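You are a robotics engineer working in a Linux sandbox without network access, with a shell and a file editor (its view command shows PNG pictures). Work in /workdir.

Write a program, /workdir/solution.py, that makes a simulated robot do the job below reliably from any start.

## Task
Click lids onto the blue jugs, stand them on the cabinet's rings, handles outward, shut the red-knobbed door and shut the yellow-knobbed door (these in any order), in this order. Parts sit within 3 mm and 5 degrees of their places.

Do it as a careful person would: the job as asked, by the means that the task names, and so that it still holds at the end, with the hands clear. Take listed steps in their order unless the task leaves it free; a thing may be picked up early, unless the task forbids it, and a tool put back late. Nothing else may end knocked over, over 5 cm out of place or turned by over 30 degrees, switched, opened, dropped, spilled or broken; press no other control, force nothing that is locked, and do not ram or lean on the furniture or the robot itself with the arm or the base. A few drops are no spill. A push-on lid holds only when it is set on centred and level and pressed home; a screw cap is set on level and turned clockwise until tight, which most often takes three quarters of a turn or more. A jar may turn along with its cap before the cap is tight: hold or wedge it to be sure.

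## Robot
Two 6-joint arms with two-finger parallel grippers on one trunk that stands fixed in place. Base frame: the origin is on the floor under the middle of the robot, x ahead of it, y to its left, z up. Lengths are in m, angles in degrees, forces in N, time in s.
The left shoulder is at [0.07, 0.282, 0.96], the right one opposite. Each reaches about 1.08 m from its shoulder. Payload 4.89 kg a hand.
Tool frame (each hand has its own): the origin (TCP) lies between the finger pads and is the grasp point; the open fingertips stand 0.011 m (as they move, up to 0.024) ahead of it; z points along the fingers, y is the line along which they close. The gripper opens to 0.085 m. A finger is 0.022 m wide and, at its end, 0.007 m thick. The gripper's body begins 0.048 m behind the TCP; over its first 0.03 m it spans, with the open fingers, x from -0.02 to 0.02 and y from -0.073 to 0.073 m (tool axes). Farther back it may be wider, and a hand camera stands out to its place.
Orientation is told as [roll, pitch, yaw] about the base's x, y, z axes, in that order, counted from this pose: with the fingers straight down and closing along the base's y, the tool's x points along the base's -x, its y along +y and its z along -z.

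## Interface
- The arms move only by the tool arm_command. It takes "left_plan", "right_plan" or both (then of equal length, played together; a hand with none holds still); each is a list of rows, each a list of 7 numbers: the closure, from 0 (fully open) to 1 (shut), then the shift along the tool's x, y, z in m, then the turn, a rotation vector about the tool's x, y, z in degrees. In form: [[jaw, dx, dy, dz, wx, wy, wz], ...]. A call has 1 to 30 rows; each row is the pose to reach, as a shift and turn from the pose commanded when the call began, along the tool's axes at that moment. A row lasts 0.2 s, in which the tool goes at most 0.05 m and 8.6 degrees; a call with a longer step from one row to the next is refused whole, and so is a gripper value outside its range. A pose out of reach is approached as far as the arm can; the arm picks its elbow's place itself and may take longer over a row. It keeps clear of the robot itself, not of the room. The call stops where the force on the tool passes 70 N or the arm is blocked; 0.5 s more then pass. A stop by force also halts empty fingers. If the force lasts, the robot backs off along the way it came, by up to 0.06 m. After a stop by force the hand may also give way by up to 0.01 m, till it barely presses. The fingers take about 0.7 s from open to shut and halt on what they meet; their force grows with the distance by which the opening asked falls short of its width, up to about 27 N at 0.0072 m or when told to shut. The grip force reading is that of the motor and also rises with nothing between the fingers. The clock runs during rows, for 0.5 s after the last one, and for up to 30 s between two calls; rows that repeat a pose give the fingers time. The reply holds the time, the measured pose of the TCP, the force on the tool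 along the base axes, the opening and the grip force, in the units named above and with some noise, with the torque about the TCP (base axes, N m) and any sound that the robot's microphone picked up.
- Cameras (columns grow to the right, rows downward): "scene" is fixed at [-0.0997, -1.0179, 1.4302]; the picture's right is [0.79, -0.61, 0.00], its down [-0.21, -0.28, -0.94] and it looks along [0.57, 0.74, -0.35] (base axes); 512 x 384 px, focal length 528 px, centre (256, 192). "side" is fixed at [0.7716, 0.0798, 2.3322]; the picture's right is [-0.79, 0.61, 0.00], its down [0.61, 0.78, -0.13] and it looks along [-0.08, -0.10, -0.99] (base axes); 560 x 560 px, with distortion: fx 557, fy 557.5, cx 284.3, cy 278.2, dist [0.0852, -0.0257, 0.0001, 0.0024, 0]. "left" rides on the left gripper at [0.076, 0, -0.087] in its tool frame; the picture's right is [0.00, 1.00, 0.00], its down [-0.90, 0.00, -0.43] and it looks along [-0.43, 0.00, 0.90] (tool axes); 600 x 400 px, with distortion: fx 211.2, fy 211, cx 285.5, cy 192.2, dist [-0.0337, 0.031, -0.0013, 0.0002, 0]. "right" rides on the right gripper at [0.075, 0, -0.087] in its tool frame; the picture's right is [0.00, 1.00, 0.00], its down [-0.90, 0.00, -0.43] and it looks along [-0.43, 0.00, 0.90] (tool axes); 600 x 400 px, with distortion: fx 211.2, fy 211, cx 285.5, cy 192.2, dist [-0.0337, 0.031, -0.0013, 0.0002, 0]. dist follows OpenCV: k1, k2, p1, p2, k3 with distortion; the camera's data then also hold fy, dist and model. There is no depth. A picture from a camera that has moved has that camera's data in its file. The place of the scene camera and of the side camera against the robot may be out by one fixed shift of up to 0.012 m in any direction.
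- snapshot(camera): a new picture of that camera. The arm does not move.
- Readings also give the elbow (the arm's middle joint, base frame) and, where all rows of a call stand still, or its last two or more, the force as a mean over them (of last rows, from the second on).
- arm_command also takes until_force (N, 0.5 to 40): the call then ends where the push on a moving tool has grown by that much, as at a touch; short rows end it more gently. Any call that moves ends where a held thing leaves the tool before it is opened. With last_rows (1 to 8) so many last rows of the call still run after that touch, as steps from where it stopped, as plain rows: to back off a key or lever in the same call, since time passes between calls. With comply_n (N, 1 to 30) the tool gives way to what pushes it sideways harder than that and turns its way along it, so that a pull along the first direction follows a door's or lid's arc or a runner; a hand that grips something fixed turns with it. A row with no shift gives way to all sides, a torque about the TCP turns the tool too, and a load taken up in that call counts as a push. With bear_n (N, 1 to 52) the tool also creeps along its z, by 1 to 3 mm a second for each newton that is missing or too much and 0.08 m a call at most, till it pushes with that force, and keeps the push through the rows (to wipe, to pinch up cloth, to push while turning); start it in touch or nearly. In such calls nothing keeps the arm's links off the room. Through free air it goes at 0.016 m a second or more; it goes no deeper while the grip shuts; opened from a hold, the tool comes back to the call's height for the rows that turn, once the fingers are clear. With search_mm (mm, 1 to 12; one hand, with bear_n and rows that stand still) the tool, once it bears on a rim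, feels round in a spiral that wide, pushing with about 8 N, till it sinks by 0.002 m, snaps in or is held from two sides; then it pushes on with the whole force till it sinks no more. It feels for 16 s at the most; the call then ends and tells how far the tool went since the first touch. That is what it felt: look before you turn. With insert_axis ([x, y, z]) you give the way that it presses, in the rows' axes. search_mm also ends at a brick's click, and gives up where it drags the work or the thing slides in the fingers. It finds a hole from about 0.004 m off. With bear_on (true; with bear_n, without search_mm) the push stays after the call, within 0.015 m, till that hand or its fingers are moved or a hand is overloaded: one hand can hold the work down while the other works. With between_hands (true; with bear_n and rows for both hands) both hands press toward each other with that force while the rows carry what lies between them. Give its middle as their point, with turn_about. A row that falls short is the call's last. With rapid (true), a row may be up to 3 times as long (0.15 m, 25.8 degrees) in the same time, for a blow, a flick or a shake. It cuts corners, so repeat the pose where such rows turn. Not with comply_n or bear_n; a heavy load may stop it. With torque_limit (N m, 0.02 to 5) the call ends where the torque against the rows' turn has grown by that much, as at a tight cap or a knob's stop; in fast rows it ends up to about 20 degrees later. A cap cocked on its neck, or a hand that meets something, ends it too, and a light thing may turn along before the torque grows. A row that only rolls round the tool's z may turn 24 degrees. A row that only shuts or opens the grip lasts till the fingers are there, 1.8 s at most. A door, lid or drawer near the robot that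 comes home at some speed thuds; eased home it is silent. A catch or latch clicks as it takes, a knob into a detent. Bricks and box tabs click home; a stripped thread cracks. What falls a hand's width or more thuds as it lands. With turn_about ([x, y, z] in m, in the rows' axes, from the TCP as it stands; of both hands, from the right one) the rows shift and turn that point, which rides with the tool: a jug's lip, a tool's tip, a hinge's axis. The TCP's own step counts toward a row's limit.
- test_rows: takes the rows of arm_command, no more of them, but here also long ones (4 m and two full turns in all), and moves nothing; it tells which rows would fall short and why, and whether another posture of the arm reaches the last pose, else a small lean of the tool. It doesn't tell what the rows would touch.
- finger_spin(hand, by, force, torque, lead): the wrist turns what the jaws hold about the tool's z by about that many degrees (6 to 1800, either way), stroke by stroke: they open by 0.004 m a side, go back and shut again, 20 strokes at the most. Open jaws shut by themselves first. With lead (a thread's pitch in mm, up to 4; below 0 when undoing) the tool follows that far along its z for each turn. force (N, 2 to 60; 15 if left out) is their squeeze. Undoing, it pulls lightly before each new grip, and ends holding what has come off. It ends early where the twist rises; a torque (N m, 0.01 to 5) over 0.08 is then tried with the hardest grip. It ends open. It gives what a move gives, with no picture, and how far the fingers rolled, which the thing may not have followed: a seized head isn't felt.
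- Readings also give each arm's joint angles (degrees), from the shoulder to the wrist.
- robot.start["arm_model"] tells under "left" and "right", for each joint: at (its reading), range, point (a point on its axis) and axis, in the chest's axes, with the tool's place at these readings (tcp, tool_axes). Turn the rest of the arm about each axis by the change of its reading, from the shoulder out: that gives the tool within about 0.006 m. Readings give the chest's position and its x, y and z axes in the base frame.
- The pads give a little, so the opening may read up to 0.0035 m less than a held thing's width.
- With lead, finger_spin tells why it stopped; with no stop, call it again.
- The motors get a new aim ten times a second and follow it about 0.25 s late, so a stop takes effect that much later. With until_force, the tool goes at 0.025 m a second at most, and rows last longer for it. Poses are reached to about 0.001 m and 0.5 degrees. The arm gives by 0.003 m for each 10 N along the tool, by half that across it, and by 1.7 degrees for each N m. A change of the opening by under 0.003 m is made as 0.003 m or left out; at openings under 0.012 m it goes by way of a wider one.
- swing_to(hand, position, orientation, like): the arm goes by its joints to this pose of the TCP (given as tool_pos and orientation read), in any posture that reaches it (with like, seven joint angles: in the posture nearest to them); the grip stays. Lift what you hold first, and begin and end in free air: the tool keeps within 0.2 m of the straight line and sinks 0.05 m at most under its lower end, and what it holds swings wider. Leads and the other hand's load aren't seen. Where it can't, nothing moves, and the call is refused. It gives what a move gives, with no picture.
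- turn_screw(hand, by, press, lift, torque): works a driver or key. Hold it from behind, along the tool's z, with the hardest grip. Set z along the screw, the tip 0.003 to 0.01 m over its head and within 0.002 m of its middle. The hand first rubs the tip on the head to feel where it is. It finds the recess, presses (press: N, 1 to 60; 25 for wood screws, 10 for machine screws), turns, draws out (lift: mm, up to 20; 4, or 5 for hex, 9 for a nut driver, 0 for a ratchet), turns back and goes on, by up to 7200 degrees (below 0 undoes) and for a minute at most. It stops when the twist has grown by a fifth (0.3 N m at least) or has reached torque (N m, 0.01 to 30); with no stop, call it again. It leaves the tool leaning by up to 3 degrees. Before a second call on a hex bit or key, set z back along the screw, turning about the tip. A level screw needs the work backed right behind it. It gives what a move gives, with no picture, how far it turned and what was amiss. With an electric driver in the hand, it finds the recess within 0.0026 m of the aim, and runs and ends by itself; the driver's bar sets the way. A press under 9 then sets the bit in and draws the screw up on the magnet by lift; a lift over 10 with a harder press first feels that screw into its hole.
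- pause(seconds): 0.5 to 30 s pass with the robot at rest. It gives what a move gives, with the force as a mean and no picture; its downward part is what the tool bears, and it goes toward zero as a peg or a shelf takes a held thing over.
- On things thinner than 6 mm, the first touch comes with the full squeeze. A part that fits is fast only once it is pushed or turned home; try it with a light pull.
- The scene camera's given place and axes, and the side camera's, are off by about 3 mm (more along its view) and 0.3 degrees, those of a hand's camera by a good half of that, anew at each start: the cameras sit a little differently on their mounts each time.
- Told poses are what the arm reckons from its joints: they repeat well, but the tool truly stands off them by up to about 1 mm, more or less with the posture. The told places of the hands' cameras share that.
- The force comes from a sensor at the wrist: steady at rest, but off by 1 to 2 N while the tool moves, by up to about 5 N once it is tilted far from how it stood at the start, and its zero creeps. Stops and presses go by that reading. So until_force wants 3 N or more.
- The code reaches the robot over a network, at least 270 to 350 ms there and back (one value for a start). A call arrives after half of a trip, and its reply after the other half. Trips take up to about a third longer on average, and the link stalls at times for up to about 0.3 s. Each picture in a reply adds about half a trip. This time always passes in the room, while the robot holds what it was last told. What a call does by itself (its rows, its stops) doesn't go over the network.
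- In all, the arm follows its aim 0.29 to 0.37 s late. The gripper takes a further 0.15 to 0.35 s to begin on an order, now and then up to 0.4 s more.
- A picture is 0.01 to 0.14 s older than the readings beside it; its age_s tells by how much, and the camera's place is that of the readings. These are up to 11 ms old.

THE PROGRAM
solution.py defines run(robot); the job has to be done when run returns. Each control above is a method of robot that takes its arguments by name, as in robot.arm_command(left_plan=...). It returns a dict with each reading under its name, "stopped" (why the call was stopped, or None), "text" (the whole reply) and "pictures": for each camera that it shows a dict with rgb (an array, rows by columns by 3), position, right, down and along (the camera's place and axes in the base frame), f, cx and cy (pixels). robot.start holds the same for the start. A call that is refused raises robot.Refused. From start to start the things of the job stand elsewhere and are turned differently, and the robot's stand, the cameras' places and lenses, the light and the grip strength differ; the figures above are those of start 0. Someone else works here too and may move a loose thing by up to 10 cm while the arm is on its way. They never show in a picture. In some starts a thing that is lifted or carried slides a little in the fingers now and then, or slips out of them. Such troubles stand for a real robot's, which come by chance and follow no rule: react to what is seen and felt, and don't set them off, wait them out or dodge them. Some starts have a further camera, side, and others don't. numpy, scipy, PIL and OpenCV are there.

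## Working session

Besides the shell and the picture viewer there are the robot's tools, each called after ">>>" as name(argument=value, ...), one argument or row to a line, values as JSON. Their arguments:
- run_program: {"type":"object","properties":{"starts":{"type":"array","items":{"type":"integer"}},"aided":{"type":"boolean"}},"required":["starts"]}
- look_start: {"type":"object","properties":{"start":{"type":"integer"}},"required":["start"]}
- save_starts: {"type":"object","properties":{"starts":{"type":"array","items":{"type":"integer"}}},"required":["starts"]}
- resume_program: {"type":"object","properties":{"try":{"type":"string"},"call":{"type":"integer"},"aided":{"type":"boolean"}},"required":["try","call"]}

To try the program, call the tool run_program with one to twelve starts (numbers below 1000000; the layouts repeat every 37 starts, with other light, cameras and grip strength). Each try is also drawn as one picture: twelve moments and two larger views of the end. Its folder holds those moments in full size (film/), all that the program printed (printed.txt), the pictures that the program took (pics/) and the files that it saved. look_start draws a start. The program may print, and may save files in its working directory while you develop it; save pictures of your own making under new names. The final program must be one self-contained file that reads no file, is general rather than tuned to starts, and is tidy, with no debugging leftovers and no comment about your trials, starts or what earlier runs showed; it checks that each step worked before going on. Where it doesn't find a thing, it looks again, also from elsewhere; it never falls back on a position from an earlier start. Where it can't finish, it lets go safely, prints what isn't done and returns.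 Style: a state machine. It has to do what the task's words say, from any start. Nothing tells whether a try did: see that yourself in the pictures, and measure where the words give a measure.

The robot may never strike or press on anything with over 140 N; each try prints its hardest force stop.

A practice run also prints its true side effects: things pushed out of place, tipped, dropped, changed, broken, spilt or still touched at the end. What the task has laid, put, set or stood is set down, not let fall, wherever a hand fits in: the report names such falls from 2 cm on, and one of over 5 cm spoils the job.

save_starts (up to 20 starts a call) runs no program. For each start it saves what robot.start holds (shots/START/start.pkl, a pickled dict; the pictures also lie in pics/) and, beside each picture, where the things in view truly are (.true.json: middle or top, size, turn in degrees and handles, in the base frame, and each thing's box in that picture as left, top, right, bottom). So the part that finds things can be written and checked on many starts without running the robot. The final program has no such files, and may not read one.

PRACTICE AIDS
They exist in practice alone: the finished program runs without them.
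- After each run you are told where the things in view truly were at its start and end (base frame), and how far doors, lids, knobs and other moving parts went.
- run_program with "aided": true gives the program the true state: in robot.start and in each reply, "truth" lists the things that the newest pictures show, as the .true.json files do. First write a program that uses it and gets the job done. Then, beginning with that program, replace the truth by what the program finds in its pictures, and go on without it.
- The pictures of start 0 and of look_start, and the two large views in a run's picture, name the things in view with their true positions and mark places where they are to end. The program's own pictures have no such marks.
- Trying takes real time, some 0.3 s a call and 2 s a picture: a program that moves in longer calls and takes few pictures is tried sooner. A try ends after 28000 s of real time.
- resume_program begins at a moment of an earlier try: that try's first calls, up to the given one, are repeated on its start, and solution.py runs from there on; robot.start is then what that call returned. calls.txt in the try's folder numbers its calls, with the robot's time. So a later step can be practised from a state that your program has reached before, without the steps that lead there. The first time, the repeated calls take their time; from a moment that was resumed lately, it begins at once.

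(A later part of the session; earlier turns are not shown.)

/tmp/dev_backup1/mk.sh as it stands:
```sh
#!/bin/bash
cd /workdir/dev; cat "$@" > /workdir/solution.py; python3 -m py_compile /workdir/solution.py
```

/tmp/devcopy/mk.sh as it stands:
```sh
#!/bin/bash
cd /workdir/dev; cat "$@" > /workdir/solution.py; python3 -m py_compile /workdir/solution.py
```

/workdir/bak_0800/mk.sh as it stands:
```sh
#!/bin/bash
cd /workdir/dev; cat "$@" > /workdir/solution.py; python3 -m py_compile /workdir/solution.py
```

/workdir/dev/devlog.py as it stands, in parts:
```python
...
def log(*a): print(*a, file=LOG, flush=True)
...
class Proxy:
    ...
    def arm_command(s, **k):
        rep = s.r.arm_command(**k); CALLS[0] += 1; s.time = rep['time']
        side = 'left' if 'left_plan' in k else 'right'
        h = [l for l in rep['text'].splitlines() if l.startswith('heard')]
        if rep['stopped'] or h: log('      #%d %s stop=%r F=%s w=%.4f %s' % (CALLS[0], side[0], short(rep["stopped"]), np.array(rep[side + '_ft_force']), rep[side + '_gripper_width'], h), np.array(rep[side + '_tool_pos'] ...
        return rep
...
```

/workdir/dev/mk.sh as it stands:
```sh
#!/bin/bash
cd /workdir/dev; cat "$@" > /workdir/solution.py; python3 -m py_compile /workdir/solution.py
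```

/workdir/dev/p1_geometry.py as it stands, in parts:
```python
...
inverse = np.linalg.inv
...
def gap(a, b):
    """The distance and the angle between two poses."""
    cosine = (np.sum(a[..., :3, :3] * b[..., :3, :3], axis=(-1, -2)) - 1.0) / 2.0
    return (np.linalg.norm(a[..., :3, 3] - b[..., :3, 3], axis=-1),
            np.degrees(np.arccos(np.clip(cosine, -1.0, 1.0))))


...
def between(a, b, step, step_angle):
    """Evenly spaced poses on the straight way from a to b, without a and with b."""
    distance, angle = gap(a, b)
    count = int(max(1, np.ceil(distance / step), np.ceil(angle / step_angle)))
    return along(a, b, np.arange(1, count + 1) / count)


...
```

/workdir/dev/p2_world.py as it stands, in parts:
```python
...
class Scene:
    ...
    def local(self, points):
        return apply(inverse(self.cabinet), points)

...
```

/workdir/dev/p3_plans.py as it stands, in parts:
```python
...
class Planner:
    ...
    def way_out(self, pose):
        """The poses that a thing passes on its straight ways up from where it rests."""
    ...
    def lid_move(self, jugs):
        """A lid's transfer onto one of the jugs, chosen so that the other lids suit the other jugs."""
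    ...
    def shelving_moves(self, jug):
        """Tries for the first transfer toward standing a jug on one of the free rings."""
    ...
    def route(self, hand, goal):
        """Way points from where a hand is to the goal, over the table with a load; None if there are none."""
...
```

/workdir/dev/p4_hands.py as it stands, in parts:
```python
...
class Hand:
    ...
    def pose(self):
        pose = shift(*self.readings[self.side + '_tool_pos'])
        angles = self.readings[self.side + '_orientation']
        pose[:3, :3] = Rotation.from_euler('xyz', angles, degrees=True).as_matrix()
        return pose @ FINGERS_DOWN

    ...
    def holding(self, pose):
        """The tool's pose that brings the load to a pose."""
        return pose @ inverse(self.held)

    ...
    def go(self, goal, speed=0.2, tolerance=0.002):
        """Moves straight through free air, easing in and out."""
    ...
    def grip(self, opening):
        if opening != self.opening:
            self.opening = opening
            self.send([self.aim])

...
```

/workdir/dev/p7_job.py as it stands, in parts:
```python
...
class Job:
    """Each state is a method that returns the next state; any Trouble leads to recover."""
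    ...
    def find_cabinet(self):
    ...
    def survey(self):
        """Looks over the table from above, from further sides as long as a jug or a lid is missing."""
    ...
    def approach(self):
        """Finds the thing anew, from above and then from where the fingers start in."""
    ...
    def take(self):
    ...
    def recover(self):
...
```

View /workdir/dev/t.png

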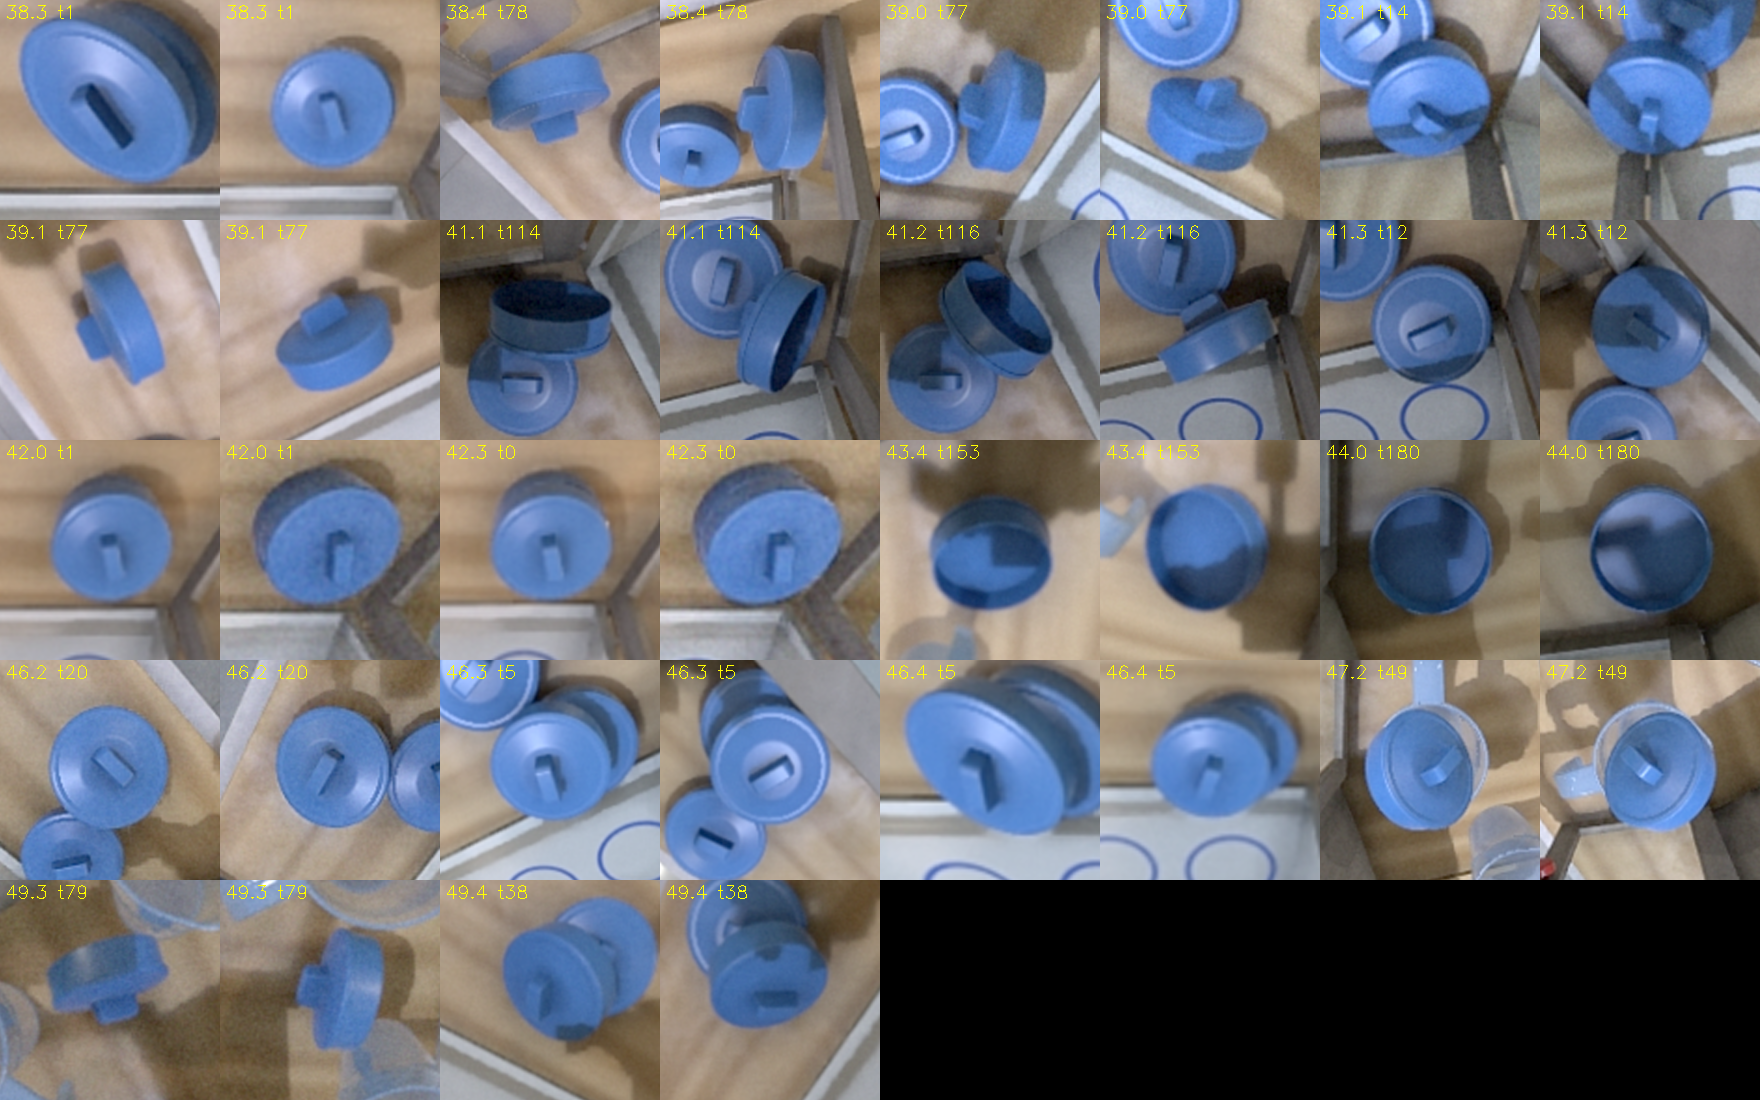

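```bash
cd /workdir/dev; cat > exp11.py <<'EOF'


# ---- EXPERIMENT: drop lidded jugs on their carries and record how they come to rest
def run(robot):
    J = JOB[0] = Job(Proxy(robot)); S = J.scene; J.now = 'x'
    J.find_cabinet(); J.survey()
    rng = np.random.default_rng(int(np.sum(robot.start['pictures']['left']['rgb'][::7, ::7].astype(np.int64))))
    for it in range(3):
        try:
            J.move = m = J.planner.lid_move([j for j in S.jugs if not j.lidded and not j.placed])
            if m is None: break
            state = J.approach
            while state.__name__ != 'choose': state = state()
            jug = m.onto
            if not jug.clicked: continue
            J.move = m = next(filter(None, J.planner.shelving_moves(jug)), None)
            if m is None: continue
            if J.approach().__name__ != 'take' or J.take().__name__ != 'carry': continue
            hand = m.hand
            way = J.planner.route(hand, hand.holding(J.planner.way_out(m.target)[-1]))
            pts = [hand.aim] + list(way); seg = np.array([gap(a, b)[0] for a, b in zip(pts, pts[1:])])
            at = rng.uniform(0.08, 0.9) * seg.sum(); k = int(np.searchsorted(np.cumsum(seg), at))
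            for p in way[:k]: hand.go(p, 0.15)
            part = 1 - (np.cumsum(seg)[k] - at) / seg[k]
            line = between(pts[k], pts[k + 1], 0.022, 4.0); n = int(part * len(line))
            if n > 22: hand.go(line[n - 8], 0.15); line = line[n - 7:]; n = 7
            line = line[:n + 4]; steps = inverse(hand.aim) @ line
            rows = np.c_[np.where(np.arange(len(line)) >= n - 1, 0.55, 1.0), steps[:, :3, 3], Rotation.from_matrix(steps[:, :3, :3]).as_rotvec(degrees=True)]
            rep = hand.robot.arm_command(**{hand.side + '_plan': rows.tolist()}); hand.readings.update(rep); hand.aim = hand.pose
            jug.pose = line[min(n, len(line) - 1)] @ hand.held; log('FORCED DROP at', S.local(jug.pose[:3, 3]) * 1000, m.grasp.kind)
            hand.opening = 0.04; hand.load = None; jug.missed = True; hand.grip(0.0)
        except Trouble as e:
            log('TROUBLE', e)
        try:
            J.recover(); J.survey()
        except Trouble as e:
            log('TROUBLE', e); break
EOF
./mk.sh p[1-7]_*.py devlog.py exp11.py
```

```text
(no output)
```

>>> run_program(
  starts=[52,55,56,57,58,59,61,62,63,64,66,67],
  aided=true,
)

```text
start 52: the program ran to its end; ended at 477 s after 176 calls; force stops 0; side effects: none; picture: runs/028_start52/film.png
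truly, at the start (base frame, m): small blue jug middle [0.632, 0.254, 0.796], turned 102.0 degrees; small blue jug middle [0.417, 0.068, 0.796], turned 87.0 degrees; small blue jug middle [1.062, -0.411, 0.796], turned -29.0 degrees; blue lid middle [0.61, -0.083, 0.745], turned -75.0 degrees; blue lid middle [0.735, -0.125, 0.745], turned -45.0 degrees; blue lid middle [0.776, -0.286, 0.745], turned 143.0 degrees; red-knobbed door middle [0.562, 0.009, 0.851], turned to 112.0 degrees (shut 0.0, open 120.0); yellow-knobbed door middle [0.879, -0.308, 0.851], turned to 112.0 degrees (shut 0.0, open 120.0); jug cabinet middle [0.835, -0.034, 0.849], turned -45.0 degrees
truly, at the end (base frame, m): small blue jug middle [0.632, 0.254, 0.796], turned 102.0 degrees; small blue jug middle [0.451, 0.164, 0.796], turned -17.0 degrees; small blue jug middle [1.062, -0.411, 0.796], turned -30.0 degrees; blue lid middle [0.456, 0.181, 0.873], turned -173.0 degrees; blue lid middle [0.606, -0.106, 0.745], turned -39.0 degrees; blue lid middle [0.776, -0.286, 0.745], turned 143.0 degrees; red-knobbed door middle [0.562, 0.009, 0.851], turned to 112.0 degrees (shut 0.0, open 120.0); yellow-knobbed door middle [0.879, -0.308, 0.851], turned to 112.0 degrees (shut 0.0, open 120.0)
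truly, parts that move: red-knobbed door turns from 0 (shut) to 120 (open) degrees: 112 at the start, 112 to 112 on the way, 112 at the end; yellow-knobbed door turns from 0 (shut) to 120 (open) degrees: 112 at the start, 112 to 112 on the way, 112 at the end; teal gift box left front ear turns from 90 (shut) to 0 (open) degrees: 0 at the start, 0 to 0 on the way, 0 at the end; teal gift box left outer wall turns from 90 (shut) to 0 (open) degrees: 0 at the start, 0 to 0 on the way, 0 at the end; teal gift box left wall top turns from 90 (shut) to 0 (open) degrees: 0 at the start, 0 to 0 on the way, 0 at the end; teal gift box left inner wall turns from 90 (shut) to 0 (open) degrees: 0 at the start, 0 to 0 on the way, 0 at the end; teal gift box front wall turns from 90 (shut) to 0 (open) degrees: 0 at the start, 0 to 0 on the way, 0 at the end; teal gift box back wall turns from 90 (shut) to 0 (open) degrees: 0 at the start, 0 to 0 on the way, 0 at the end

start 55: the program ran to its end; ended at 768 s after 276 calls; force stops 0; side effects: none; picture: runs/028_start55/film.png
truly, at the start (base frame, m): small blue jug middle [0.533, 0.3, 0.796], turned -65.0 degrees; small blue jug middle [0.347, 0.136, 0.796], turned -98.0 degrees; small blue jug middle [0.922, -0.263, 0.796], turned 110.0 degrees; blue lid middle [0.539, -0.013, 0.745], turned -75.0 degrees; blue lid middle [0.627, -0.101, 0.745], turned -35.0 degrees; blue lid middle [0.7, -0.211, 0.745], turned 35.0 degrees; red-knobbed door middle [0.491, 0.079, 0.851], turned to 112.0 degrees (shut 0.0, open 120.0); yellow-knobbed door middle [0.808, -0.237, 0.851], turned to 112.0 degrees (shut 0.0, open 120.0)
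truly, at the end (base frame, m): small blue jug middle [0.591, -0.555, 0.034], turned 74.0 degrees; small blue jug middle [0.339, 0.269, 0.751], turned -145.0 degrees; small blue jug middle [0.918, -0.328, 0.796], turned -22.0 degrees; blue lid middle [0.3, 0.337, 0.755], turned 101.0 degrees; blue lid middle [0.653, -0.602, 0.047], turned -135.0 degrees; blue lid middle [0.924, -0.311, 0.873], turned -122.0 degrees; red-knobbed door middle [0.492, 0.077, 0.851], turned to 110.5 degrees (shut 0.0, open 120.0); yellow-knobbed door middle [0.808, -0.237, 0.851], turned to 111.9 degrees (shut 0.0, open 120.0); plastic cup middle [0.764, 0.382, 0.76], turned -55.0 degrees; jug cabinet middle [0.765, 0.036, 0.849], turned -45.0 degrees; tumbler middle [0.891, 0.311, 0.756], turned -135.0 degrees; bottle cap middle [0.983, 0.219, 0.918], turned -45.0 degrees; tumbler middle [0.813, 0.488, 0.756], turned -135.0 degrees; cordial bottle middle [0.983, 0.219, 0.816], turned -45.0 degrees; measuring jug middle [0.979, 0.442, 0.782], turned -35.0 degrees; pine board middle [0.704, -0.025, 0.722], turned -45.0 degrees
truly, parts that move: red-knobbed door turns from 0 (shut) to 120 (open) degrees: 112 at the start, 110.5 to 112 on the way, 110.5 at the end; yellow-knobbed door turns from 0 (shut) to 120 (open) degrees: 112 at the start, 111.9 to 112 on the way, 111.9 at the end; left glass door turns from 0 (shut) to 95 (open) degrees: 0 at the start, 0 to 0 on the way, 0 at the end; teal gift box left back ear turns from 90 (shut) to 0 (open) degrees: 0 at the start, 0 to 0 on the way, 0 at the end; teal gift box back wall turns from 90 (shut) to 0 (open) degrees: 0 at the start, 0 to 0 on the way, 0 at the end; teal gift box right outer wall turns from 90 (shut) to 0 (open) degrees: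 0 at the start, 0 to 0 on the way, 0 at the end; teal gift box right back ear turns from 90 (shut) to 0 (open) degrees: 0 at the start, 0 to 0 on the way, 0 at the end

start 56: the program ran to its end; ended at 789 s after 271 calls; force stops 0; side effects: none; picture: runs/028_start56/film.png
truly, at the start (base frame, m): small blue jug middle [0.587, 0.345, 0.796], turned -143.0 degrees; small blue jug middle [0.423, 0.234, 0.796], turned 85.0 degrees; small blue jug middle [0.98, -0.277, 0.796], turned 179.0 degrees; blue lid middle [0.61, 0.058, 0.745], turned -75.0 degrees; blue lid middle [0.698, -0.03, 0.745], turned -35.0 degrees; blue lid middle [0.786, -0.119, 0.745], turned 5.0 degrees; red-knobbed door middle [0.562, 0.15, 0.851], turned to 112.0 degrees (shut 0.0, open 120.0); yellow-knobbed door middle [0.879, -0.167, 0.851], turned to 112.0 degrees (shut 0.0, open 120.0)
truly, at the end (base frame, m): small blue jug middle [0.722, 0.421, 0.756], turned 71.0 degrees; small blue jug middle [0.462, 0.357, 0.754], turned -156.0 degrees; small blue jug middle [0.884, -0.234, 0.756], turned -20.0 degrees; blue lid middle [0.428, 0.428, 0.755], turned 17.0 degrees; blue lid middle [0.798, 0.398, 0.754], turned -94.0 degrees; blue lid middle [0.886, -0.312, 0.769], turned 171.0 degrees; red-knobbed door middle [0.562, 0.15, 0.851], turned to 112.0 degrees (shut 0.0, open 120.0); yellow-knobbed door middle [0.855, -0.155, 0.851], turned to 95.7 degrees (shut 0.0, open 120.0); jug cabinet middle [0.835, 0.107, 0.849], turned -45.0 degrees; pine board middle [0.774, 0.046, 0.722], turned -45.0 degrees
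truly, parts that move: red-knobbed door turns from 0 (shut) to 120 (open) degrees: 112 at the start, 112 to 112 on the way, 112 at the end; yellow-knobbed door turns from 0 (shut) to 120 (open) degrees: 112 at the start, 95.7 to 112 on the way, 95.7 at the end; teal gift box left front ear turns from 90 (shut) to 0 (open) degrees: 0 at the start, 0 to 0 on the way, 0 at the end; teal gift box left outer wall turns from 90 (shut) to 0 (open) degrees: 0 at the start, 0 to 0 on the way, 0 at the end; teal gift box left wall top turns from 90 (shut) to 0 (open) degrees: 0 at the start, 0 to 0 on the way, 0 at the end; teal gift box left inner wall turns from 90 (shut) to 0 (open) degrees: 0 at the start, 0 to 0 on the way, 0 at the end; teal gift box front wall turns from 90 (shut) to 0 (open) degrees: 0 at the start, 0 to 0 on the way, 0 at the end; teal gift box right front ear turns from 90 (shut) to 0 (open) degrees: 0 at the start, 0 to 0 on the way, 0 at the end

start 57: the program ran to its end; ended at 492 s after 188 calls; force stops 0; side effects: none; picture: runs/028_start57/film.png
truly, at the start (base frame, m): small blue jug middle [0.551, 0.425, 0.796], turned -175.0 degrees; small blue jug middle [0.483, 0.283, 0.796], turned 33.0 degrees; small blue jug middle [1.028, -0.224, 0.796], turned -117.0 degrees; blue lid middle [0.61, 0.058, 0.745], turned -75.0 degrees; blue lid middle [0.722, -0.012, 0.745], turned -57.0 degrees; blue lid middle [0.752, -0.151, 0.745], turned 40.0 degrees; red-knobbed door middle [0.562, 0.15, 0.851], turned to 112.0 degrees (shut 0.0, open 120.0); yellow-knobbed door middle [0.879, -0.167, 0.851], turned to 112.0 degrees (shut 0.0, open 120.0)
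truly, at the end (base frame, m): small blue jug middle [0.551, 0.425, 0.796], turned -175.0 degrees; small blue jug middle [0.478, 0.274, 0.796], turned 12.0 degrees; small blue jug middle [0.82, -0.474, 0.034], turned -37.0 degrees; blue lid middle [0.474, 0.292, 0.873], turned -91.0 degrees; blue lid middle [0.722, -0.012, 0.745], turned -57.0 degrees; blue lid middle [0.754, -0.515, 0.047], turned -56.0 degrees; red-knobbed door middle [0.562, 0.15, 0.851], turned to 112.0 degrees (shut 0.0, open 120.0); yellow-knobbed door middle [0.862, -0.159, 0.851], turned to 100.5 degrees (shut 0.0, open 120.0); plastic cup middle [0.834, 0.453, 0.76], turned -55.0 degrees; tumbler middle [0.884, 0.559, 0.756], turned -135.0 degrees; tumbler middle [0.962, 0.382, 0.756], turned -135.0 degrees; jug cabinet middle [0.835, 0.107, 0.849], turned -45.0 degrees; bottle cap middle [1.054, 0.29, 0.918], turned -45.0 degrees; measuring jug middle [1.05, 0.513, 0.782], turned -35.0 degrees; cordial bottle middle [1.054, 0.29, 0.816], turned -45.0 degrees; funnel middle [0.884, 0.7, 0.772], turned -45.0 degrees
truly, parts that move: red-knobbed door turns from 0 (shut) to 120 (open) degrees: 112 at the start, 112 to 112 on the way, 112 at the end; yellow-knobbed door turns from 0 (shut) to 120 (open) degrees: 112 at the start, 100.5 to 112 on the way, 100.5 at the end; teal gift box left front ear turns from 90 (shut) to 0 (open) degrees: 0 at the start, 0 to 0 on the way, 0 at the end; teal gift box left outer wall turns from 90 (shut) to 0 (open) degrees: 0 at the start, 0 to 0 on the way, 0 at the end; teal gift box left inner wall turns from 90 (shut) to 0 (open) degrees: 0 at the start, 0 to 0 on the way, 0 at the end; teal gift box front wall turns from 90 (shut) to 0 (open) degrees: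 0 at the start, 0 to 0 on the way, 0 at the end; kitchen scale tare button slides from 0 (shut) to 2 (open) mm: -0 at the start, -0 to -0 on the way, -0 at the end

start 58: the program ran to its end; ended at 1196 s after 372 calls; force stops 0; side effects: none; picture: runs/028_start58/film.png
truly, at the start (base frame, m): small blue jug middle [0.663, 0.282, 0.796], turned -164.0 degrees; small blue jug middle [0.533, 0.178, 0.796], turned -65.0 degrees; small blue jug middle [0.964, -0.324, 0.796], turned -126.0 degrees; blue lid middle [0.61, -0.013, 0.745], turned -75.0 degrees; blue lid middle [0.698, -0.101, 0.745], turned -35.0 degrees; blue lid middle [0.786, -0.189, 0.745], turned 5.0 degrees; red-knobbed door middle [0.562, 0.08, 0.851], turned to 112.0 degrees (shut 0.0, open 120.0); yellow-knobbed door middle [0.879, -0.237, 0.851], turned to 112.0 degrees (shut 0.0, open 120.0); jug cabinet middle [0.835, 0.037, 0.849], turned -45.0 degrees
truly, at the end (base frame, m): small blue jug middle [0.663, 0.282, 0.796], turned -164.0 degrees; small blue jug middle [0.78, -0.04, 0.763], turned -62.0 degrees; small blue jug middle [0.933, -0.377, 0.796], turned -82.0 degrees; blue lid middle [0.707, -0.071, 0.766], turned -61.0 degrees; blue lid middle [0.624, -0.016, 0.745], turned -43.0 degrees; blue lid middle [0.95, -0.374, 0.873], turned 155.0 degrees; red-knobbed door middle [0.559, 0.101, 0.851], turned to 120.0 degrees (shut 0.0, open 120.0); yellow-knobbed door middle [0.874, -0.235, 0.851], turned to 113.1 degrees (shut 0.0, open 120.0)
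truly, parts that move: red-knobbed door turns from 0 (shut) to 120 (open) degrees: 112 at the start, 112 to 120 on the way, 120 at the end; yellow-knobbed door turns from 0 (shut) to 120 (open) degrees: 112 at the start, 112 to 113.1 on the way, 113.1 at the end; teal gift box left front ear turns from 90 (shut) to 0 (open) degrees: 0 at the start, 0 to 0 on the way, 0 at the end; teal gift box left outer wall turns from 90 (shut) to 0 (open) degrees: 0 at the start, 0 to 0 on the way, 0 at the end; teal gift box left wall top turns from 90 (shut) to 0 (open) degrees: 0 at the start, 0 to 0 on the way, 0 at the end; teal gift box left inner wall turns from 90 (shut) to 0 (open) degrees: 0 at the start, 0 to 0 on the way, 0 at the end; teal gift box front wall turns from 90 (shut) to 0 (open) degrees: 0 at the start, 0 to 0 on the way, 0 at the end; left glass door turns from 0 (shut) to 95 (open) degrees: 0 at the start, 0 to 0 on the way, 0 at the end

start 59: the program ran to its end; ended at 643 s after 221 calls; force stops 0; side effects: none; picture: runs/028_start59/film.png
truly, at the start (base frame, m): small blue jug middle [0.552, 0.29, 0.796], turned 95.0 degrees; small blue jug middle [0.389, 0.192, 0.796], turned -137.0 degrees; small blue jug middle [1.061, -0.279, 0.796], turned -95.0 degrees; blue lid middle [0.61, -0.013, 0.745], turned -75.0 degrees; blue lid middle [0.698, -0.101, 0.745], turned -35.0 degrees; blue lid middle [0.786, -0.19, 0.745], turned 5.0 degrees; red-knobbed door middle [0.562, 0.079, 0.851], turned to 112.0 degrees (shut 0.0, open 120.0); yellow-knobbed door middle [0.879, -0.237, 0.851], turned to 112.0 degrees (shut 0.0, open 120.0); jug cabinet middle [0.835, 0.036, 0.849], turned -45.0 degrees
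truly, at the end (base frame, m): small blue jug middle [0.554, 0.351, 0.796], turned -124.0 degrees; small blue jug middle [0.581, 0.033, 0.796], turned -98.0 degrees; small blue jug middle [1.061, -0.279, 0.796], turned -95.0 degrees; blue lid middle [0.575, 0.034, 0.875], turned -33.0 degrees; blue lid middle [0.698, -0.101, 0.745], turned -35.0 degrees; blue lid middle [0.569, 0.342, 0.873], turned 152.0 degrees; red-knobbed door middle [0.561, 0.081, 0.851], turned to 113.0 degrees (shut 0.0, open 120.0); yellow-knobbed door middle [0.879, -0.237, 0.851], turned to 112.0 degrees (shut 0.0, open 120.0); plastic cup middle [0.834, 0.382, 0.76], turned -55.0 degrees; tumbler middle [0.884, 0.488, 0.756], turned -135.0 degrees; tumbler middle [0.962, 0.311, 0.756], turned -135.0 degrees; jug cabinet middle [0.835, 0.036, 0.849], turned -45.0 degrees; bottle cap middle [1.054, 0.219, 0.918], turned -45.0 degrees; measuring jug middle [1.05, 0.442, 0.782], turned -35.0 degrees; funnel middle [0.884, 0.629, 0.772], turned -45.0 degrees; cordial bottle middle [1.054, 0.219, 0.816], turned -45.0 degrees
truly, parts that move: red-knobbed door turns from 0 (shut) to 120 (open) degrees: 112 at the start, 112 to 113 on the way, 113 at the end; yellow-knobbed door turns from 0 (shut) to 120 (open) degrees: 112 at the start, 112 to 112 on the way, 112 at the end; teal gift box left front ear turns from 90 (shut) to 0 (open) degrees: 0 at the start, 0 to 0 on the way, 0 at the end; teal gift box left outer wall turns from 90 (shut) to 0 (open) degrees: 0 at the start, 0 to 0 on the way, 0 at the end; teal gift box left wall top turns from 90 (shut) to 0 (open) degrees: 0 at the start, 0 to 0 on the way, 0 at the end; teal gift box left inner wall turns from 90 (shut) to 0 (open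) degrees: 0 at the start, 0 to 0 on the way, 0 at the end; teal gift box front wall turns from 90 (shut) to 0 (open) degrees: 0 at the start, 0 to 0 on the way, 0 at the end; left glass door turns from 0 (shut) to 95 (open) degrees: 0 at the start, 0 to 0 on the way, 0 at the end

start 61: the program ran to its end; ended at 737 s after 270 calls; force stops 0; side effects: none; picture: runs/028_start61/film.png
truly, at the start (base frame, m): small blue jug middle [0.564, 0.461, 0.796], turned 49.0 degrees; small blue jug middle [0.436, 0.3, 0.796], turned 70.0 degrees; small blue jug middle [1.02, -0.185, 0.796], turned -15.0 degrees; blue lid middle [0.643, 0.167, 0.745], turned -128.0 degrees; blue lid middle [0.698, 0.04, 0.745], turned -35.0 degrees; blue lid middle [0.769, -0.059, 0.745], turned 122.0 degrees; red-knobbed door middle [0.562, 0.221, 0.851], turned to 112.0 degrees (shut 0.0, open 120.0); yellow-knobbed door middle [0.879, -0.096, 0.851], turned to 112.0 degrees (shut 0.0, open 120.0)
truly, at the end (base frame, m): small blue jug middle [0.551, 0.298, 0.756], turned -124.0 degrees; small blue jug middle [0.402, 0.465, 0.744], turned -110.0 degrees; small blue jug middle [1.002, -0.181, 0.796], turned -14.0 degrees; blue lid middle [0.507, 0.363, 0.769], turned 57.0 degrees; blue lid middle [0.343, 0.517, 0.757], turned -122.0 degrees; blue lid middle [1.006, -0.164, 0.873], turned 111.0 degrees; red-knobbed door middle [0.564, 0.214, 0.851], turned to 107.7 degrees (shut 0.0, open 120.0); yellow-knobbed door middle [0.878, -0.096, 0.851], turned to 112.0 degrees (shut 0.0, open 120.0); tea towel middle [0.57, 0.797, 0.733], its own corners [[0.494, 0.9, 0.711], [0.49, 0.782, 0.711], [0.654, 0.826, 0.711], [0.633, 0.813, 0.731]], 19%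 lying open
truly, parts that move: red-knobbed door turns from 0 (shut) to 120 (open) degrees: 112 at the start, 107.7 to 112 on the way, 107.7 at the end; yellow-knobbed door turns from 0 (shut) to 120 (open) degrees: 112 at the start, 112 to 112 on the way, 112 at the end; teal gift box front wall turns from 90 (shut) to 0 (open) degrees: 0 at the start, 0 to 0 on the way, 0 at the end; teal gift box left front ear turns from 90 (shut) to 0 (open) degrees: 0 at the start, 0 to 0 on the way, 0 at the end; teal gift box right front ear turns from 90 (shut) to 0 (open) degrees: 0 at the start, 0 to 0 on the way, 0 at the end; teal gift box back wall turns from 90 (shut) to 0 (open) degrees: 0 at the start, 0 to 0 on the way, 0 at the end; teal gift box left outer wall turns from 90 (shut) to 0 (open) degrees: 0 at the start, 0 to 0 on the way, 0 at the end; teal gift box right outer wall turns from 90 (shut) to 0 (open) degrees: 0 at the start, 0 to 0 on the way, 0 at the end

start 62: the program ran to its end; ended at 494 s after 187 calls; force stops 0; side effects: none; picture: runs/028_start62/film.png
truly, at the start (base frame, m): small blue jug middle [0.561, 0.394, 0.796], turned 62.0 degrees; small blue jug middle [0.402, 0.27, 0.796], turned -107.0 degrees; small blue jug middle [0.986, -0.312, 0.796], turned 54.0 degrees; blue lid middle [0.586, 0.032, 0.745], turned 144.0 degrees; blue lid middle [0.698, -0.03, 0.745], turned -35.0 degrees; blue lid middle [0.786, -0.119, 0.745], turned 5.0 degrees; red-knobbed door middle [0.562, 0.15, 0.851], turned to 112.0 degrees (shut 0.0, open 120.0); yellow-knobbed door middle [0.879, -0.167, 0.851], turned to 112.0 degrees (shut 0.0, open 120.0); jug cabinet middle [0.835, 0.107, 0.849], turned -45.0 degrees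; plastic cup middle [0.834, 0.453, 0.76], turned -55.0 degrees
truly, at the end (base frame, m): small blue jug middle [0.561, 0.394, 0.796], turned 62.0 degrees; small blue jug middle [0.454, 0.261, 0.796], turned -57.0 degrees; small blue jug middle [0.962, -0.183, 0.756], turned -138.0 degrees; blue lid middle [0.469, 0.27, 0.873], turned -159.0 degrees; blue lid middle [0.893, -0.148, 0.769], turned 52.0 degrees; blue lid middle [0.786, -0.119, 0.745], turned 5.0 degrees; red-knobbed door middle [0.562, 0.15, 0.851], turned to 112.0 degrees (shut 0.0, open 120.0); yellow-knobbed door middle [0.853, -0.153, 0.851], turned to 94.4 degrees (shut 0.0, open 120.0); jug cabinet middle [0.835, 0.107, 0.849], turned -45.0 degrees; pine board middle [0.774, 0.046, 0.722], turned -45.0 degrees
truly, parts that move: red-knobbed door turns from 0 (shut) to 120 (open) degrees: 112 at the start, 112 to 112 on the way, 112 at the end; yellow-knobbed door turns from 0 (shut) to 120 (open) degrees: 112 at the start, 94.4 to 112 on the way, 94.4 at the end; left glass door turns from 0 (shut) to 95 (open) degrees: 0 at the start, 0 to 0 on the way, 0 at the end; teal gift box left front ear turns from 90 (shut) to 0 (open) degrees: 0 at the start, 0 to 0 on the way, 0 at the end; teal gift box left outer wall turns from 90 (shut) to 0 (open) degrees: 0 at the start, 0 to 0 on the way, 0 at the end; teal gift box left wall top turns from 90 (shut) to 0 (open) degrees: 0 at the start, 0 to 0 on the way, 0 at the end; teal gift box left inner wall turns from 90 (shut) to 0 (open) degrees: 0 at the start, 0 to 0 on the way, 0 at the end; teal gift box front wall turns from 90 (shut) to 0 (open) degrees: 0 at the start, 0 to 0 on the way, 0 at the end

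start 63: the program ran to its end; ended at 599 s after 209 calls; force stops 0; side effects: none; picture: runs/028_start63/film.png
truly, at the start (base frame, m): small blue jug middle [0.87, 0.317, 0.796], turned -85.0 degrees; small blue jug middle [0.707, 0.346, 0.796], turned -21.0 degrees; small blue jug middle [0.76, -0.384, 0.796], turned -126.0 degrees; blue lid middle [0.672, 0.06, 0.745], turned -120.0 degrees; blue lid middle [0.672, -0.065, 0.745], turned -80.0 degrees; blue lid middle [0.672, -0.19, 0.745], turned -40.0 degrees; red-knobbed door middle [0.703, 0.159, 0.851], turned to 112.0 degrees (shut 0.0, open 120.0); yellow-knobbed door middle [0.703, -0.289, 0.851], turned to 112.0 degrees (shut 0.0, open 120.0)
truly, at the end (base frame, m): small blue jug middle [0.938, 0.383, 0.752], turned 178.0 degrees; small blue jug middle [0.707, 0.346, 0.796], turned -21.0 degrees; small blue jug middle [0.791, -0.495, 0.756], turned 42.0 degrees; blue lid middle [0.672, 0.06, 0.745], turned -120.0 degrees; blue lid middle [0.841, -0.557, 0.754], turned 31.0 degrees; blue lid middle [0.935, 0.462, 0.754], turned 171.0 degrees; red-knobbed door middle [0.703, 0.159, 0.851], turned to 112.0 degrees (shut 0.0, open 120.0); yellow-knobbed door middle [0.703, -0.289, 0.851], turned to 112.0 degrees (shut 0.0, open 120.0); plastic cup middle [1.11, 0.18, 0.76], turned -100.0 degrees; tea towel middle [1.117, 0.56, 0.733], its own corners [[1.136, 0.687, 0.711], [1.05, 0.606, 0.711], [1.197, 0.521, 0.711], [1.173, 0.527, 0.731]], 19% lying open; tumbler middle [1.22, 0.22, 0.756], turned 180.0 degrees
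truly, parts that move: red-knobbed door turns from 0 (shut) to 120 (open) degrees: 112 at the start, 112 to 112 on the way, 112 at the end; yellow-knobbed door turns from 0 (shut) to 120 (open) degrees: 112 at the start, 112 to 112 on the way, 112 at the end; left glass door turns from 0 (shut) to 95 (open) degrees: 0 at the start, 0 to 0 on the way, 0 at the end; teal gift box front wall turns from 90 (shut) to 0 (open) degrees: 0 at the start, 0 to 0 on the way, 0 at the end; teal gift box left front ear turns from 90 (shut) to 0 (open) degrees: 0 at the start, 0 to 0 on the way, 0 at the end; teal gift box right front ear turns from 90 (shut) to 0 (open) degrees: 0 at the start, 0 to 0 on the way, 0 at the end; teal gift box left outer wall turns from 90 (shut) to 0 (open) degrees: 0 at the start, 0 to 0 on the way, 0 at the end; kitchen scale tare button slides from 0 (shut) to 2 (open) mm: -0 at the start, -0 to -0 on the way, -0 at the end

start 64: the program ran to its end; ended at 788 s after 259 calls; force stops 0; side effects: none; picture: runs/028_start64/film.png
truly, at the start (base frame, m): small blue jug middle [0.595, 0.285, 0.796], turned 106.0 degrees; small blue jug middle [0.374, 0.233, 0.796], turned 166.0 degrees; small blue jug middle [0.944, -0.303, 0.796], turned -169.0 degrees; blue lid middle [0.574, 0.023, 0.745], turned -75.0 degrees; blue lid middle [0.663, -0.066, 0.745], turned -35.0 degrees; blue lid middle [0.751, -0.154, 0.745], turned 5.0 degrees; red-knobbed door middle [0.526, 0.115, 0.851], turned to 112.0 degrees (shut 0.0, open 120.0); yellow-knobbed door middle [0.843, -0.202, 0.851], turned to 112.0 degrees (shut 0.0, open 120.0); jug cabinet middle [0.8, 0.072, 0.849], turned -45.0 degrees
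truly, at the end (base frame, m): small blue jug middle [0.599, 0.366, 0.755], turned -147.0 degrees; small blue jug middle [0.414, 0.411, 0.744], turned -132.0 degrees; small blue jug middle [0.397, -0.059, 0.034], turned 99.0 degrees; blue lid middle [0.379, 0.481, 0.757], turned 40.0 degrees; blue lid middle [0.662, -0.067, 0.745], turned -36.0 degrees; blue lid middle [0.474, -0.076, 0.047], turned -52.0 degrees; red-knobbed door middle [0.526, 0.115, 0.851], turned to 112.1 degrees (shut 0.0, open 120.0); yellow-knobbed door middle [0.854, -0.205, 0.851], turned to 119.2 degrees (shut 0.0, open 120.0); tea towel middle [0.534, 0.691, 0.733], its own corners [[0.459, 0.794, 0.711], [0.454, 0.676, 0.711], [0.619, 0.72, 0.711], [0.598, 0.707, 0.731]], 19% lying open; plastic cup middle [0.799, 0.417, 0.76], turned -55.0 degrees
truly, parts that move: red-knobbed door turns from 0 (shut) to 120 (open) degrees: 112 at the start, 112 to 112.1 on the way, 112.1 at the end; yellow-knobbed door turns from 0 (shut) to 120 (open) degrees: 112 at the start, 112 to 119.2 on the way, 119.2 at the end; left glass door turns from 0 (shut) to 95 (open) degrees: 0 at the start, 0 to 0 on the way, 0 at the end; teal gift box left front ear turns from 90 (shut) to 0 (open) degrees: 0 at the start, 0 to 0 on the way, 0 at the end; teal gift box left outer wall turns from 90 (shut) to 0 (open) degrees: 0 at the start, 0 to 0 on the way, 0 at the end; teal gift box left wall top turns from 90 (shut) to 0 (open) degrees: 0 at the start, 0 to 0 on the way, 0 at the end; teal gift box left inner wall turns from 90 (shut) to 0 (open) degrees: 0 at the start, 0 to 0 on the way, 0 at the end; teal gift box front wall turns from 90 (shut) to 0 (open) degrees: 0 at the start, 0 to 0 on the way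, 0 at the end

start 66: the program ran to its end; ended at 492 s after 187 calls; force stops 0; side effects: none; picture: runs/028_start66/film.png
truly, at the start (base frame, m): small blue jug middle [0.602, 0.258, 0.796], turned 57.0 degrees; small blue jug middle [0.345, 0.208, 0.796], turned -45.0 degrees; small blue jug middle [0.901, -0.303, 0.796], turned -161.0 degrees; blue lid middle [0.549, 0.018, 0.745], turned 129.0 degrees; blue lid middle [0.611, -0.136, 0.745], turned 20.0 degrees; blue lid middle [0.692, -0.23, 0.745], turned 44.0 degrees; red-knobbed door middle [0.491, 0.08, 0.851], turned to 112.0 degrees (shut 0.0, open 120.0); yellow-knobbed door middle [0.808, -0.237, 0.851], turned to 112.0 degrees (shut 0.0, open 120.0); jug cabinet middle [0.765, 0.037, 0.849], turned -45.0 degrees; pine board middle [0.704, -0.025, 0.722], turned -45.0 degrees
truly, at the end (base frame, m): small blue jug middle [0.388, -0.292, 0.034], turned 142.0 degrees; small blue jug middle [0.345, 0.208, 0.796], turned -45.0 degrees; small blue jug middle [0.922, -0.237, 0.796], turned 125.0 degrees; blue lid middle [0.549, 0.018, 0.745], turned 129.0 degrees; blue lid middle [0.456, -0.252, 0.047], turned 136.0 degrees; blue lid middle [0.907, -0.247, 0.873], turned -44.0 degrees; red-knobbed door middle [0.491, 0.08, 0.851], turned to 112.2 degrees (shut 0.0, open 120.0); yellow-knobbed door middle [0.808, -0.237, 0.851], turned to 112.0 degrees (shut 0.0, open 120.0); plastic cup middle [0.764, 0.382, 0.76], turned -55.0 degrees; jug cabinet middle [0.765, 0.037, 0.849], turned -45.0 degrees; tumbler middle [0.891, 0.311, 0.756], turned -135.0 degrees; tumbler middle [0.813, 0.488, 0.756], turned -135.0 degrees; bottle cap middle [0.983, 0.219, 0.918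], turned -45.0 degrees; cordial bottle middle [0.983, 0.219, 0.816], turned -45.0 degrees; measuring jug middle [0.979, 0.442, 0.782], turned -35.0 degrees; pine board middle [0.704, -0.025, 0.722], turned -45.0 degrees
truly, parts that move: red-knobbed door turns from 0 (shut) to 120 (open) degrees: 112 at the start, 112 to 112.2 on the way, 112.2 at the end; yellow-knobbed door turns from 0 (shut) to 120 (open) degrees: 112 at the start, 112 to 112 on the way, 112 at the end; left glass door turns from 0 (shut) to 95 (open) degrees: 0 at the start, 0 to 0 on the way, 0 at the end; teal gift box right front ear turns from 90 (shut) to 0 (open) degrees: 0 at the start, 0 to 0 on the way, 0 at the end; teal gift box right outer wall turns from 90 (shut) to 0 (open) degrees: 0 at the start, 0 to 0 on the way, 0 at the end; teal gift box right wall top turns from 90 (shut) to 0 (open) degrees: 0 at the start, 0 to 0 on the way, 0 at the end; teal gift box right inner wall turns from 90 (shut) to 0 (open) degrees: 0 at the start, 0 to 0 on the way, 0 at the end; teal gift box front wall turns from 90 (shut) to 0 (open) degrees: 0 at the start, 0 to 0 on the way, 0 at the end

start 67: the program ran to its end; ended at 695 s after 231 calls; force stops 0; side effects: none; picture: runs/028_start67/film.png
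truly, at the start (base frame, m): small blue jug middle [0.525, 0.184, 0.796], turned -135.0 degrees; small blue jug middle [0.368, 0.14, 0.796], turned -128.0 degrees; small blue jug middle [0.914, -0.459, 0.796], turned -40.0 degrees; blue lid middle [0.539, -0.083, 0.745], turned -75.0 degrees; blue lid middle [0.634, -0.159, 0.745], turned -49.0 degrees; blue lid middle [0.716, -0.26, 0.745], turned 5.0 degrees; red-knobbed door middle [0.491, 0.009, 0.851], turned to 112.0 degrees (shut 0.0, open 120.0); yellow-knobbed door middle [0.808, -0.308, 0.851], turned to 112.0 degrees (shut 0.0, open 120.0); jug cabinet middle [0.765, -0.034, 0.849], turned -45.0 degrees; pine board middle [0.704, -0.095, 0.722], turned -45.0 degrees
truly, at the end (base frame, m): small blue jug middle [0.525, 0.184, 0.796], turned -135.0 degrees; small blue jug middle [0.619, 0.005, 0.788], turned -72.0 degrees; small blue jug middle [0.5, -0.694, 0.034], turned 114.0 degrees; blue lid middle [0.695, 0.025, 0.78], turned -66.0 degrees; blue lid middle [0.634, -0.159, 0.745], turned -49.0 degrees; blue lid middle [0.555, -0.638, 0.047], turned 122.0 degrees; red-knobbed door middle [0.491, 0.009, 0.851], turned to 112.0 degrees (shut 0.0, open 120.0); yellow-knobbed door middle [0.808, -0.308, 0.851], turned to 112.0 degrees (shut 0.0, open 120.0); jug cabinet middle [0.765, -0.034, 0.849], turned -45.0 degrees; kitchen scale tare button middle [1.17, -0.018, 0.729], slid to -0.0 (shut 0.0, open 0.002); bottle cap middle [0.983, 0.149, 0.918], turned -45.0 degrees; pine board middle [0.704, -0.095, 0.722], turned -45.0 degrees; cordial bottle middle [0.983, 0.149, 0.816], turned -45.0 degrees
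truly, parts that move: red-knobbed door turns from 0 (shut) to 120 (open) degrees: 112 at the start, 112 to 112 on the way, 112 at the end; yellow-knobbed door turns from 0 (shut) to 120 (open) degrees: 112 at the start, 112 to 112 on the way, 112 at the end; left glass door turns from 0 (shut) to 95 (open) degrees: 0 at the start, 0 to 0 on the way, 0 at the end; teal gift box left front ear turns from 90 (shut) to 0 (open) degrees: 0 at the start, 0 to 0 on the way, 0 at the end; teal gift box left outer wall turns from 90 (shut) to 0 (open) degrees: 0 at the start, 0 to 0 on the way, 0 at the end; teal gift box left wall top turns from 90 (shut) to 0 (open) degrees: 0 at the start, 0 to 0 on the way, 0 at the end; teal gift box left inner wall turns from 90 (shut) to 0 (open) degrees: 0 at the start, 0 to 0 on the way, 0 at the end; teal gift box front wall turns from 90 (shut) to 0 (open) degrees: 0 at the start, 0 to 0 on the way, 0 at the end
```

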